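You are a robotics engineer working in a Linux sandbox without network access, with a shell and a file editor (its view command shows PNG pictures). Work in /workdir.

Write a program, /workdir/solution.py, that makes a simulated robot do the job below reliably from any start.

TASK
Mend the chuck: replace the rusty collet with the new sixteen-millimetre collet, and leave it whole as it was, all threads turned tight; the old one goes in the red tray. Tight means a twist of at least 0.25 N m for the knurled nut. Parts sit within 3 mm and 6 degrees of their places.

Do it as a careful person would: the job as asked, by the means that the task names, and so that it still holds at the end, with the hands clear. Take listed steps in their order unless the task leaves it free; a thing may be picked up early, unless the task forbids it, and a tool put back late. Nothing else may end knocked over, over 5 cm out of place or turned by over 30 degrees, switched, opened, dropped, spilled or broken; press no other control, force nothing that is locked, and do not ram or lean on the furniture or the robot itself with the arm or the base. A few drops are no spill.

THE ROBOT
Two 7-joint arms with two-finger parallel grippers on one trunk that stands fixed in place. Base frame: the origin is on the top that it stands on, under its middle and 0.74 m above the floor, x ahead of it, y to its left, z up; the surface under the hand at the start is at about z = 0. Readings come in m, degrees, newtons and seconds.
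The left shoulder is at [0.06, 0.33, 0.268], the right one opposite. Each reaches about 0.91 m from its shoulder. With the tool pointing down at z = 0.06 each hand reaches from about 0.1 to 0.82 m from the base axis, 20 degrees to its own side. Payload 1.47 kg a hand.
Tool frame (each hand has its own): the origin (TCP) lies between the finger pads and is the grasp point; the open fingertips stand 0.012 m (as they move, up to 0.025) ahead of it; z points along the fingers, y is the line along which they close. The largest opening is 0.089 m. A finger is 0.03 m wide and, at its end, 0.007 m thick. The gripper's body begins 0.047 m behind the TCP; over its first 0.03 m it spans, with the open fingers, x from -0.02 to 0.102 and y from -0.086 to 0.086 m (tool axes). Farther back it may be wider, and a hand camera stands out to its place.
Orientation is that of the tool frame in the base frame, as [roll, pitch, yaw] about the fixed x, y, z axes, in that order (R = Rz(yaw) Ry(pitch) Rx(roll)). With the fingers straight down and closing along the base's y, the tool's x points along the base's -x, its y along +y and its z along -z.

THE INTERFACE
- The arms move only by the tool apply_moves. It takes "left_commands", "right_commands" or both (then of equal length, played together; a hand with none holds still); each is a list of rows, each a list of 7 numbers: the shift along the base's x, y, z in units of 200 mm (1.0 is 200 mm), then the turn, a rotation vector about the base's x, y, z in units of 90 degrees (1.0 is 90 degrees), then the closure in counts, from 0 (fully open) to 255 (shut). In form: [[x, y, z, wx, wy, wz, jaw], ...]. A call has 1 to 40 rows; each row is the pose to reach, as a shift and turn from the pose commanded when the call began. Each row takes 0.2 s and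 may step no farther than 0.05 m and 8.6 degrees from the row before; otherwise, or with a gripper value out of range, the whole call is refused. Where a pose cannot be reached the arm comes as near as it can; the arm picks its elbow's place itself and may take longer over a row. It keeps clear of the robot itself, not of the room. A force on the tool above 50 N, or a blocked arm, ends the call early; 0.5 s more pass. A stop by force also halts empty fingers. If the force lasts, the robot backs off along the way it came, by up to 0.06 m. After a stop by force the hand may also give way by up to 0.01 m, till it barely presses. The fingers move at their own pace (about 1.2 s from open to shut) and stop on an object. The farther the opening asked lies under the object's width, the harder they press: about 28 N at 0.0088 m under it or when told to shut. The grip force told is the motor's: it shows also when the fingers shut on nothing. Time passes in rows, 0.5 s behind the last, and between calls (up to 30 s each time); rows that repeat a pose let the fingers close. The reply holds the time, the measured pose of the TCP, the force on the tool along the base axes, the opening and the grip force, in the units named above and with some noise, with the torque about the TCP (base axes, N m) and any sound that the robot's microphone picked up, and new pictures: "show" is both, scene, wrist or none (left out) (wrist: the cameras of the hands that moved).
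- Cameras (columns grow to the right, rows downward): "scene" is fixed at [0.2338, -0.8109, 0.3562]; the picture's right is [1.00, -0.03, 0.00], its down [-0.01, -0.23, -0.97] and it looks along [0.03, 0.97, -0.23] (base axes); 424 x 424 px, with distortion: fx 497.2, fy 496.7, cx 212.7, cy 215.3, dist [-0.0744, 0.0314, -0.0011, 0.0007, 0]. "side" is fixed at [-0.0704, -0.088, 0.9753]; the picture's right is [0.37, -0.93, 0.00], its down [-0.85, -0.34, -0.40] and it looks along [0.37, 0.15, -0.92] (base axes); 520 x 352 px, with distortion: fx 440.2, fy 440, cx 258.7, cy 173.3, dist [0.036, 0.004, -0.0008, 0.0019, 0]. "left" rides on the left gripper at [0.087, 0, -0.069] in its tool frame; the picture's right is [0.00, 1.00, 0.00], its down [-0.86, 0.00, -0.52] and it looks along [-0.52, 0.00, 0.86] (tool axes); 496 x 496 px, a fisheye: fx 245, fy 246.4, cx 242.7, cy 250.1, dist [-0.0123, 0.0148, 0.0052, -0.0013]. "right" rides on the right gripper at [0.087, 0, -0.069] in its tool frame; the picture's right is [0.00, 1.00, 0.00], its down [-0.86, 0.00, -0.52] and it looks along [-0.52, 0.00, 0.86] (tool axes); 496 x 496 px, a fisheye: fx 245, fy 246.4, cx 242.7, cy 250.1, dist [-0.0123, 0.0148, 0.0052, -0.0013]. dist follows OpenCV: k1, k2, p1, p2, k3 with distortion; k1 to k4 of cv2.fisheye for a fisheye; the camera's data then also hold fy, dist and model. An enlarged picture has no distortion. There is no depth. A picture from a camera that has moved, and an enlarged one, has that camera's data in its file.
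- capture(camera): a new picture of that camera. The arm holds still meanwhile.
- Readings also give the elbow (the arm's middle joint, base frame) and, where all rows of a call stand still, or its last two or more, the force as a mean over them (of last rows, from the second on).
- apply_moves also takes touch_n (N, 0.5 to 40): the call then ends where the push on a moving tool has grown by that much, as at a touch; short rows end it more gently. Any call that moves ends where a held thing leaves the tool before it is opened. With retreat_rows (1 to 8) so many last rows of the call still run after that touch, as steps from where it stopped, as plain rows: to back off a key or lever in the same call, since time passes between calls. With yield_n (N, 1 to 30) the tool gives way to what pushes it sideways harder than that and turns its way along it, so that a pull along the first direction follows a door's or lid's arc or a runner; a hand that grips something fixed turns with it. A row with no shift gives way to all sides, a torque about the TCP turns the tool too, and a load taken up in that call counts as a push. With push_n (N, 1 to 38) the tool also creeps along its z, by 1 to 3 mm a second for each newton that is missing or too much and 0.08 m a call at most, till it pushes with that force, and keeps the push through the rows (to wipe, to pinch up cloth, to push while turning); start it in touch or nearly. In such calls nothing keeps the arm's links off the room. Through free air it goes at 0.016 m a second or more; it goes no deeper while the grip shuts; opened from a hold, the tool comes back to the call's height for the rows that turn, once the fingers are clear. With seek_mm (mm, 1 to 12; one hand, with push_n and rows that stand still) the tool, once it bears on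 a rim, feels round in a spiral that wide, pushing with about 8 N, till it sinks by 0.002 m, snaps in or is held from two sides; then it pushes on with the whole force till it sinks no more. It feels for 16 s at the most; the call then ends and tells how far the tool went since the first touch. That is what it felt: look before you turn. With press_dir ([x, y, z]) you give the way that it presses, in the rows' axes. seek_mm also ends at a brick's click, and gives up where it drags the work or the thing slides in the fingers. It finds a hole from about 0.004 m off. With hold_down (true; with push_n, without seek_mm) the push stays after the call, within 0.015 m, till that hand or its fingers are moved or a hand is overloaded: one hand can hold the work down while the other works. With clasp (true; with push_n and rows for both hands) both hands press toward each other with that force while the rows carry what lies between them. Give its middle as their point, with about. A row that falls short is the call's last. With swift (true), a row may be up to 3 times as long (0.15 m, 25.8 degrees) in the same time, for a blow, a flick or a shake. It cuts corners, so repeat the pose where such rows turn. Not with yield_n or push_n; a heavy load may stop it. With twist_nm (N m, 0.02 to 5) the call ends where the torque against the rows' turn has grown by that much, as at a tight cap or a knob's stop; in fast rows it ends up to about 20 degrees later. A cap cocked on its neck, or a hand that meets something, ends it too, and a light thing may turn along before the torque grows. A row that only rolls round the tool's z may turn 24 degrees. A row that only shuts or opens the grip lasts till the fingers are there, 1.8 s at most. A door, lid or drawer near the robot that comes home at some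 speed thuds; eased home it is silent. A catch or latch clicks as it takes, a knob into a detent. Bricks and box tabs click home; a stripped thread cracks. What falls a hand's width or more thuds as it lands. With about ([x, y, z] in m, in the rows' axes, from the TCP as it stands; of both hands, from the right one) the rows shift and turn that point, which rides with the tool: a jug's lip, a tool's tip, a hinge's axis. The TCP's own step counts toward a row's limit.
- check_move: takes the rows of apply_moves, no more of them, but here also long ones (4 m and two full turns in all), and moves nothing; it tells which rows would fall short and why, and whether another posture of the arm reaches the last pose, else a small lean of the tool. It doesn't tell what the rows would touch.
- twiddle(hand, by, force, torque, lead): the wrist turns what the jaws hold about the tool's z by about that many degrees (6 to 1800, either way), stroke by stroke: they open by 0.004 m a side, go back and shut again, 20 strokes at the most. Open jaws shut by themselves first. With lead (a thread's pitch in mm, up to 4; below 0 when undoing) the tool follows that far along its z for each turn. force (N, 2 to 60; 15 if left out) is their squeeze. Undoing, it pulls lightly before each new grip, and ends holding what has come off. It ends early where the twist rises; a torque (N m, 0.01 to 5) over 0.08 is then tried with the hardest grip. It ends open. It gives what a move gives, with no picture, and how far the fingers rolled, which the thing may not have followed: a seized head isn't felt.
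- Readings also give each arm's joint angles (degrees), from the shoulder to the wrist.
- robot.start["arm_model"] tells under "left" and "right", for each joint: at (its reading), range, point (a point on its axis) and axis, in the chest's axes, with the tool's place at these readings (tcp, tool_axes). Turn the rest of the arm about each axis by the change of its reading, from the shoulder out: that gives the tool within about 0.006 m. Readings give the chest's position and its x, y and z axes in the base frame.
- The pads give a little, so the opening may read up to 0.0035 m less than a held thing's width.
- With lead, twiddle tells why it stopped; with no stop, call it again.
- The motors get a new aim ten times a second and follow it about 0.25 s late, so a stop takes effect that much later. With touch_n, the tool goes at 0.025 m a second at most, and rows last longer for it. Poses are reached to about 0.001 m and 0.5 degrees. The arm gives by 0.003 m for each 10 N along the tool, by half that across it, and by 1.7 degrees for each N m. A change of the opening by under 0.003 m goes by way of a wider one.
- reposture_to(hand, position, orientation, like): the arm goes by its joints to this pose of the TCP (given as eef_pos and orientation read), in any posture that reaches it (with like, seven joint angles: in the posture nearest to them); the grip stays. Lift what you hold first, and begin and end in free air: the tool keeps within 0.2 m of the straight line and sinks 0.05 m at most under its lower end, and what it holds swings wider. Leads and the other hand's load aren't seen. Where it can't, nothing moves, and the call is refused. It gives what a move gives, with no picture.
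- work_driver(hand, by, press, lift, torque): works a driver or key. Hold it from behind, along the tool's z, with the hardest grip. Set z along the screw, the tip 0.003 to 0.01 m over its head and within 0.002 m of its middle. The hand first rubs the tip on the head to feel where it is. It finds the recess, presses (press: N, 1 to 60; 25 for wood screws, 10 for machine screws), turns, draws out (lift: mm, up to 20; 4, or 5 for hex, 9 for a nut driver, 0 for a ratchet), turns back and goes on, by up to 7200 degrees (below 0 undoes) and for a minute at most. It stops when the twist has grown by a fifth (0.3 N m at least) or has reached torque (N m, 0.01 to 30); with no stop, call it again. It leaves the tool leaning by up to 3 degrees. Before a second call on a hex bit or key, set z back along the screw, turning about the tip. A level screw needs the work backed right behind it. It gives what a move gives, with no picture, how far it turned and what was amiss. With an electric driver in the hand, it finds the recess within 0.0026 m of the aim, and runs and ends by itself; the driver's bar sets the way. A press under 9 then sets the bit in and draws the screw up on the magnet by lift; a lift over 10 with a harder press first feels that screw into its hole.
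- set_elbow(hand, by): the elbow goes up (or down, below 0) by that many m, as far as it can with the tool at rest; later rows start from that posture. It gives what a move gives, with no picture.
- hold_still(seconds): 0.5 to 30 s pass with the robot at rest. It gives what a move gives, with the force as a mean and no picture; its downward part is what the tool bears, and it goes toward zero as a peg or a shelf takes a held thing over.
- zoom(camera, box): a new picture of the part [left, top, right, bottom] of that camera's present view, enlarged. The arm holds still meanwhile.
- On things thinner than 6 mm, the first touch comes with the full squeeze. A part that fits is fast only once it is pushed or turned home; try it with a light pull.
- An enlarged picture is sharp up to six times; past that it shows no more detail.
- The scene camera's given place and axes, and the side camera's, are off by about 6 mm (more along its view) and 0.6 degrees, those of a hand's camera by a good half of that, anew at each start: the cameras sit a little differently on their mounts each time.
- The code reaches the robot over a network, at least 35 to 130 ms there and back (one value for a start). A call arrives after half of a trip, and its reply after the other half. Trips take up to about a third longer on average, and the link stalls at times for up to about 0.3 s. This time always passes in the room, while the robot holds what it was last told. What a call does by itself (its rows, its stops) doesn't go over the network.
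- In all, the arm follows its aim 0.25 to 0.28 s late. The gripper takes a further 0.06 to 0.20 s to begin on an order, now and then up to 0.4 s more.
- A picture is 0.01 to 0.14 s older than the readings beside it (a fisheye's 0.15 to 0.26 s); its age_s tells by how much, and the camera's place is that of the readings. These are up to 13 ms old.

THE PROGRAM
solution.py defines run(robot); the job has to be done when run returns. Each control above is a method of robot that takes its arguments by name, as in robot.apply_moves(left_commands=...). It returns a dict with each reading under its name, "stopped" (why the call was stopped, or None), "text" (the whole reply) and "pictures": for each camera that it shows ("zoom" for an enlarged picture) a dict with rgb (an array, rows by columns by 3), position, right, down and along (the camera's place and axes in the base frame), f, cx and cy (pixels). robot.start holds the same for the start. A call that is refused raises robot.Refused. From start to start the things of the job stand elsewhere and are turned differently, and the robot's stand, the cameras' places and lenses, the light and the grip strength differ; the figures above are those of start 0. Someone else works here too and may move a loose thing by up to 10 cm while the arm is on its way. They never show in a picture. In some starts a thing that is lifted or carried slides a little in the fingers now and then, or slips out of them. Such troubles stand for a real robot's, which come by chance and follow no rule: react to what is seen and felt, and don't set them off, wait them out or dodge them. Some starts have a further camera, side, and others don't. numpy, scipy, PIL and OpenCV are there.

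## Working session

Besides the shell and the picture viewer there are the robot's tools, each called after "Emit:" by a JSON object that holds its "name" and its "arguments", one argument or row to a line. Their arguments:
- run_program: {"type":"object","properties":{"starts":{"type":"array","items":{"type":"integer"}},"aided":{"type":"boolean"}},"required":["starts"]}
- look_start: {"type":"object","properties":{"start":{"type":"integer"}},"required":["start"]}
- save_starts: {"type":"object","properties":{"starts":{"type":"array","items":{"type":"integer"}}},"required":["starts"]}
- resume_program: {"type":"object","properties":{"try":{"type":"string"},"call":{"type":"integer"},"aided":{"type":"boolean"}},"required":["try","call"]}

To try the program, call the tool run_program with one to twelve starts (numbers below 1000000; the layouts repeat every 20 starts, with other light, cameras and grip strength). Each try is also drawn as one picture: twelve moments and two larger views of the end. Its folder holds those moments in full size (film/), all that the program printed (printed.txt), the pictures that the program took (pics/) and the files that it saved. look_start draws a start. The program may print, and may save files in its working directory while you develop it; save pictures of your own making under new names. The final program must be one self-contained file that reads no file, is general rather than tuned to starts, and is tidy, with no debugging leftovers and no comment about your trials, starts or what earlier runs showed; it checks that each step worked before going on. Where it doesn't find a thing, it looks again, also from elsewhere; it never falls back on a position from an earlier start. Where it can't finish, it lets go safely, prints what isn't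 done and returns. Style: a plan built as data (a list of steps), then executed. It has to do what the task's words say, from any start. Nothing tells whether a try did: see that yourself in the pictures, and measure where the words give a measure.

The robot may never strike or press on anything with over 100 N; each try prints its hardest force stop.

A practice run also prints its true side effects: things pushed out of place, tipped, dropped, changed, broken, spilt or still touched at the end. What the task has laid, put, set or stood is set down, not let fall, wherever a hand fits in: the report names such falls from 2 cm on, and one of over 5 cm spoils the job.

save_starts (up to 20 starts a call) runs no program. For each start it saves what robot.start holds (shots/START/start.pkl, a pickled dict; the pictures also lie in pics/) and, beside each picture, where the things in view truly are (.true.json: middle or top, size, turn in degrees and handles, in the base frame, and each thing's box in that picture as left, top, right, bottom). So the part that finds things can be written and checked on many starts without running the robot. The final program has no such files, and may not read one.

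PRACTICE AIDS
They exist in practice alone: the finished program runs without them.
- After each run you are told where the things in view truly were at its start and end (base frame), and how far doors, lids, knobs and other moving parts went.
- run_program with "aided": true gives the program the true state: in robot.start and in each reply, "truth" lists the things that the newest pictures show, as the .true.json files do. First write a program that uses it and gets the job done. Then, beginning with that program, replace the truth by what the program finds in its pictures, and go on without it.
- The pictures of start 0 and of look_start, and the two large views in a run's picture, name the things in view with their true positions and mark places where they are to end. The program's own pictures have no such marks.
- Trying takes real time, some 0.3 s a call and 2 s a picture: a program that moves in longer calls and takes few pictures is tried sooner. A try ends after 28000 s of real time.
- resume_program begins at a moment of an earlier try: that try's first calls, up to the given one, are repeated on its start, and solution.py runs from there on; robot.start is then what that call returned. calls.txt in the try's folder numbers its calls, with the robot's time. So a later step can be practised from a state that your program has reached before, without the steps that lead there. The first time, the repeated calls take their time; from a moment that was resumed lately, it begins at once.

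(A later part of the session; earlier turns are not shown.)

```bash
cd /workdir; mkdir -p dev view; cat > dev/mont.py <<'E'
import pickle,sys,numpy as np,cv2
from PIL import Image
for grp in range(5):
    rows=[]
    for s in range(grp*4,grp*4+4):
        d=pickle.load(open(f'shots/{s}/start.pkl','rb'))
        ims=[]
        for c in ['scene','side','left','right']:
            im=d['pictures'][c]['rgb']
            h=420; w=int(im.shape[1]*h/im.shape[0])
            im=cv2.resize(im,(w,h),interpolation=cv2.INTER_AREA)
            ims.append(im)
        r=np.hstack(ims); r=np.ascontiguousarray(r)
        cv2.putText(r,str(s),(5,25),0,1,(255,255,0),2)
        rows.append(r)
        print(s,{c:(p['rgb'].shape,p['f'],p.get('model')) for c,p in d['pictures'].items()})
    W=max(r.shape[1] for r in rows)
    Image.fromarray(np.vstack([np.pad(r,((0,0),(0,W-r.shape[1]),(0,0))) for r in rows])).save(f'view/m{grp}.png')
E
python3 dev/mont.py
python3 -c "
import json,glob,pickle
for s in range(15,20):
    T={}
    for f in glob.glob(f'shots/{s}/pics/*.true.json'):
        j=json.load(open(f))
        for t in j['things']: T[t['name']]=t
    d=pickle.load(open(f'shots/{s}/start.pkl','rb'))
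    print(s,d['left_eef_pos'],d['right_eef_pos'],d['pictures']['scene']['position'],d['pictures']['side']['position'])
    for n,t in sorted(T.items()): print('   ',n,t.get('centre'),t['yaw'])
"
```

```text
0 {'scene': ((424, 424, 3), 497.2, 'radial'), 'right': ((496, 496, 3), 245.0, 'fisheye'), 'left': ((496, 496, 3), 245.0, 'fisheye'), 'side': ((352, 520, 3), 440.2, 'radial')}
1 {'scene': ((424, 424, 3), 459.6, 'radial'), 'right': ((496, 496, 3), 245.0, 'fisheye'), 'left': ((496, 496, 3), 245.0, 'fisheye'), 'side': ((352, 520, 3), 412.0, 'radial')}
2 {'scene': ((424, 424, 3), 523.3, 'radial'), 'right': ((496, 496, 3), 245.0, 'fisheye'), 'left': ((496, 496, 3), 245.0, 'fisheye'), 'side': ((352, 520, 3), 324.5, 'radial')}
3 {'scene': ((424, 424, 3), 523.3, 'radial'), 'right': ((496, 496, 3), 245.0, 'fisheye'), 'left': ((496, 496, 3), 245.0, 'fisheye'), 'side': ((352, 520, 3), 436.0, 'radial')}
4 {'scene': ((424, 424, 3), 523.3, 'radial'), 'right': ((496, 496, 3), 245.0, 'fisheye'), 'left': ((496, 496, 3), 245.0, 'fisheye'), 'side': ((352, 520, 3), 409.7, 'radial')}
5 {'scene': ((424, 424, 3), 523.3, 'radial'), 'right': ((496, 496, 3), 245.0, 'fisheye'), 'left': ((496, 496, 3), 245.0, 'fisheye'), 'side': ((352, 520, 3), 362.9, 'radial')}
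6 {'scene': ((424, 424, 3), 466.4, 'radial'), 'right': ((496, 496, 3), 245.0, 'fisheye'), 'left': ((496, 496, 3), 245.0, 'fisheye'), 'side': ((352, 520, 3), 348.0, 'radial')}
7 {'scene': ((424, 424, 3), 523.3, 'radial'), 'right': ((496, 496, 3), 245.0, 'fisheye'), 'left': ((496, 496, 3), 245.0, 'fisheye'), 'side': ((352, 520, 3), 408.4, 'radial')}
8 {'scene': ((424, 424, 3), 329.1, 'radial'), 'right': ((496, 496, 3), 245.0, 'fisheye'), 'left': ((496, 496, 3), 245.0, 'fisheye'), 'side': ((352, 520, 3), 412.5, 'radial')}
9 {'scene': ((424, 424, 3), 523.3, 'radial'), 'right': ((496, 496, 3), 245.0, 'fisheye'), 'left': ((496, 496, 3), 245.0, 'fisheye'), 'side': ((352, 520, 3), 467.8, 'radial')}
10 {'scene': ((424, 424, 3), 457.8, 'radial'), 'right': ((496, 496, 3), 245.0, 'fisheye'), 'left': ((496, 496, 3), 245.0, 'fisheye'), 'side': ((352, 520, 3), 471.8, 'radial')}
11 {'scene': ((424, 424, 3), 434.8, 'radial'), 'right': ((496, 496, 3), 245.0, 'fisheye'), 'left': ((496, 496, 3), 245.0, 'fisheye'), 'side': ((352, 520, 3), 471.8, 'radial')}
12 {'scene': ((424, 424, 3), 523.3, 'radial'), 'right': ((496, 496, 3), 245.0, 'fisheye'), 'left': ((496, 496, 3), 245.0, 'fisheye'), 'side': ((352, 520, 3), 391.5, 'radial')}
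13 {'scene': ((424, 424, 3), 523.3, 'radial'), 'right': ((496, 496, 3), 245.0, 'fisheye'), 'left': ((496, 496, 3), 245.0, 'fisheye'), 'side': ((352, 520, 3), 387.9, 'radial')}
14 {'scene': ((424, 424, 3), 523.3, 'radial'), 'right': ((496, 496, 3), 245.0, 'fisheye'), 'left': ((496, 496, 3), 245.0, 'fisheye'), 'side': ((352, 520, 3), 469.3, 'radial')}
15 {'scene': ((424, 424, 3), 366.5, 'radial'), 'right': ((496, 496, 3), 245.0, 'fisheye'), 'left': ((496, 496, 3), 245.0, 'fisheye'), 'side': ((352, 520, 3), 471.8, 'radial')}
16 {'scene': ((424, 424, 3), 458.5, 'radial'), 'right': ((496, 496, 3), 245.0, 'fisheye'), 'left': ((496, 496, 3), 245.0, 'fisheye'), 'side': ((352, 520, 3), 471.8, 'radial')}
17 {'scene': ((424, 424, 3), 523.3, 'radial'), 'right': ((496, 496, 3), 245.0, 'fisheye'), 'left': ((496, 496, 3), 245.0, 'fisheye'), 'side': ((352, 520, 3), 471.8, 'radial')}
18 {'scene': ((424, 424, 3), 523.3, 'radial'), 'right': ((496, 496, 3), 245.0, 'fisheye'), 'left': ((496, 496, 3), 245.0, 'fisheye'), 'side': ((352, 520, 3), 471.8, 'radial')}
19 {'scene': ((424, 424, 3), 486.8, 'radial'), 'right': ((496, 496, 3), 245.0, 'fisheye'), 'left': ((496, 496, 3), 245.0, 'fisheye'), 'side': ((352, 520, 3), 413.6, 'radial')}
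15 [0.3617, 0.2887, 0.3435] [0.3884, -0.0505, 0.2854] [ 0.2463 -0.6141  0.495 ] [-0.0043  0.1407  0.9812]
    collet block [0.19, -0.144, 0.01] -64.0
    collet leaflet [0.588, 0.063, 0.133] -79.0
    four-millimetre collet [0.17, -0.093, 0.029] -64.0
    knurled nut [0.305, 0.04, 0.083] -90.0
    red tray None -84.0
    rusty collet [0.305, 0.04, 0.072] -90.0
    scrap tray [0.388, 0.39, 0.016] -84.0
    sixteen-millimetre collet [0.289, -0.083, 0.021] -13.0
    ten-millimetre collet [0.194, -0.142, 0.029] -47.0
16 [0.4088, 0.2169, 0.3181] [0.4121, -0.2104, 0.2747] [ 0.144  -0.7568  0.4624] [-0.0616  0.045   1.0129]
    collet block [0.174, -0.212, 0.01] -90.0
    collet leaflet [0.449, 0.229, 0.133] -91.0
    four-millimetre collet [0.177, -0.158, 0.029] -90.0
    knurled nut [0.205, -0.01, 0.083] -90.0
    red tray None -101.0
    rusty collet [0.205, -0.01, 0.072] -90.0
    scrap tray [0.256, 0.332, 0.016] -101.0
    sixteen-millimetre collet [0.242, -0.286, 0.021] -70.0
    ten-millimetre collet [0.178, -0.212, 0.029] -73.0
17 [0.3188, -0.0305, 0.3782] [0.0829, -0.7297, 0.3559] [-0.0634 -1.1678  0.3481] [ 0.5374 -0.2203  1.4959]
    collet leaflet [0.502, -0.05, 0.133] -86.0
    four-millimetre collet [0.188, -0.235, 0.029] -88.0
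    knurled nut [0.205, -0.11, 0.083] -90.0
    red tray None -106.0
    rusty collet [0.205, -0.11, 0.072] -90.0
    sixteen-millimetre collet [0.204, -0.44, 0.021] -83.0
18 [0.3877, 0.0546, 0.3066] [0.4015, -0.3451, 0.3034] [ 0.5509 -0.8409  0.3482] [-0.0768 -0.3768  0.8832]
    collet block [0.191, -0.321, 0.01] -76.0
    collet leaflet [0.608, 0.036, 0.133] -103.0
    four-millimetre collet [0.182, -0.268, 0.029] -76.0
    knurled nut [0.305, -0.11, 0.083] -90.0
    red tray None -89.0
    rusty collet [0.305, -0.11, 0.072] -90.0
    scrap tray [0.321, 0.164, 0.016] -89.0
    sixteen-millimetre collet [0.278, -0.264, 0.021] -75.0
    ten-millimetre collet [0.195, -0.32, 0.029] -59.0
19 [0.383, 0.2597, 0.3198] [0.3787, -0.0999, 0.303] [ 0.608  -0.6822  0.376 ] [-0.2052  0.2093  1.0445]
    collet block [0.282, -0.233, 0.01] -76.0
    collet leaflet [0.499, 0.024, 0.133] -76.0
    four-millimetre collet [0.273, -0.179, 0.029] -76.0
    knurled nut [0.205, -0.01, 0.083] -90.0
    red tray None -100.0
    rusty collet [0.205, -0.01, 0.072] -90.0
    scrap tray [0.323, 0.347, 0.016] -100.0
    sixteen-millimetre collet [0.048, -0.211, 0.021] -17.0
    ten-millimetre collet [0.286, -0.232, 0.029] -59.0
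```

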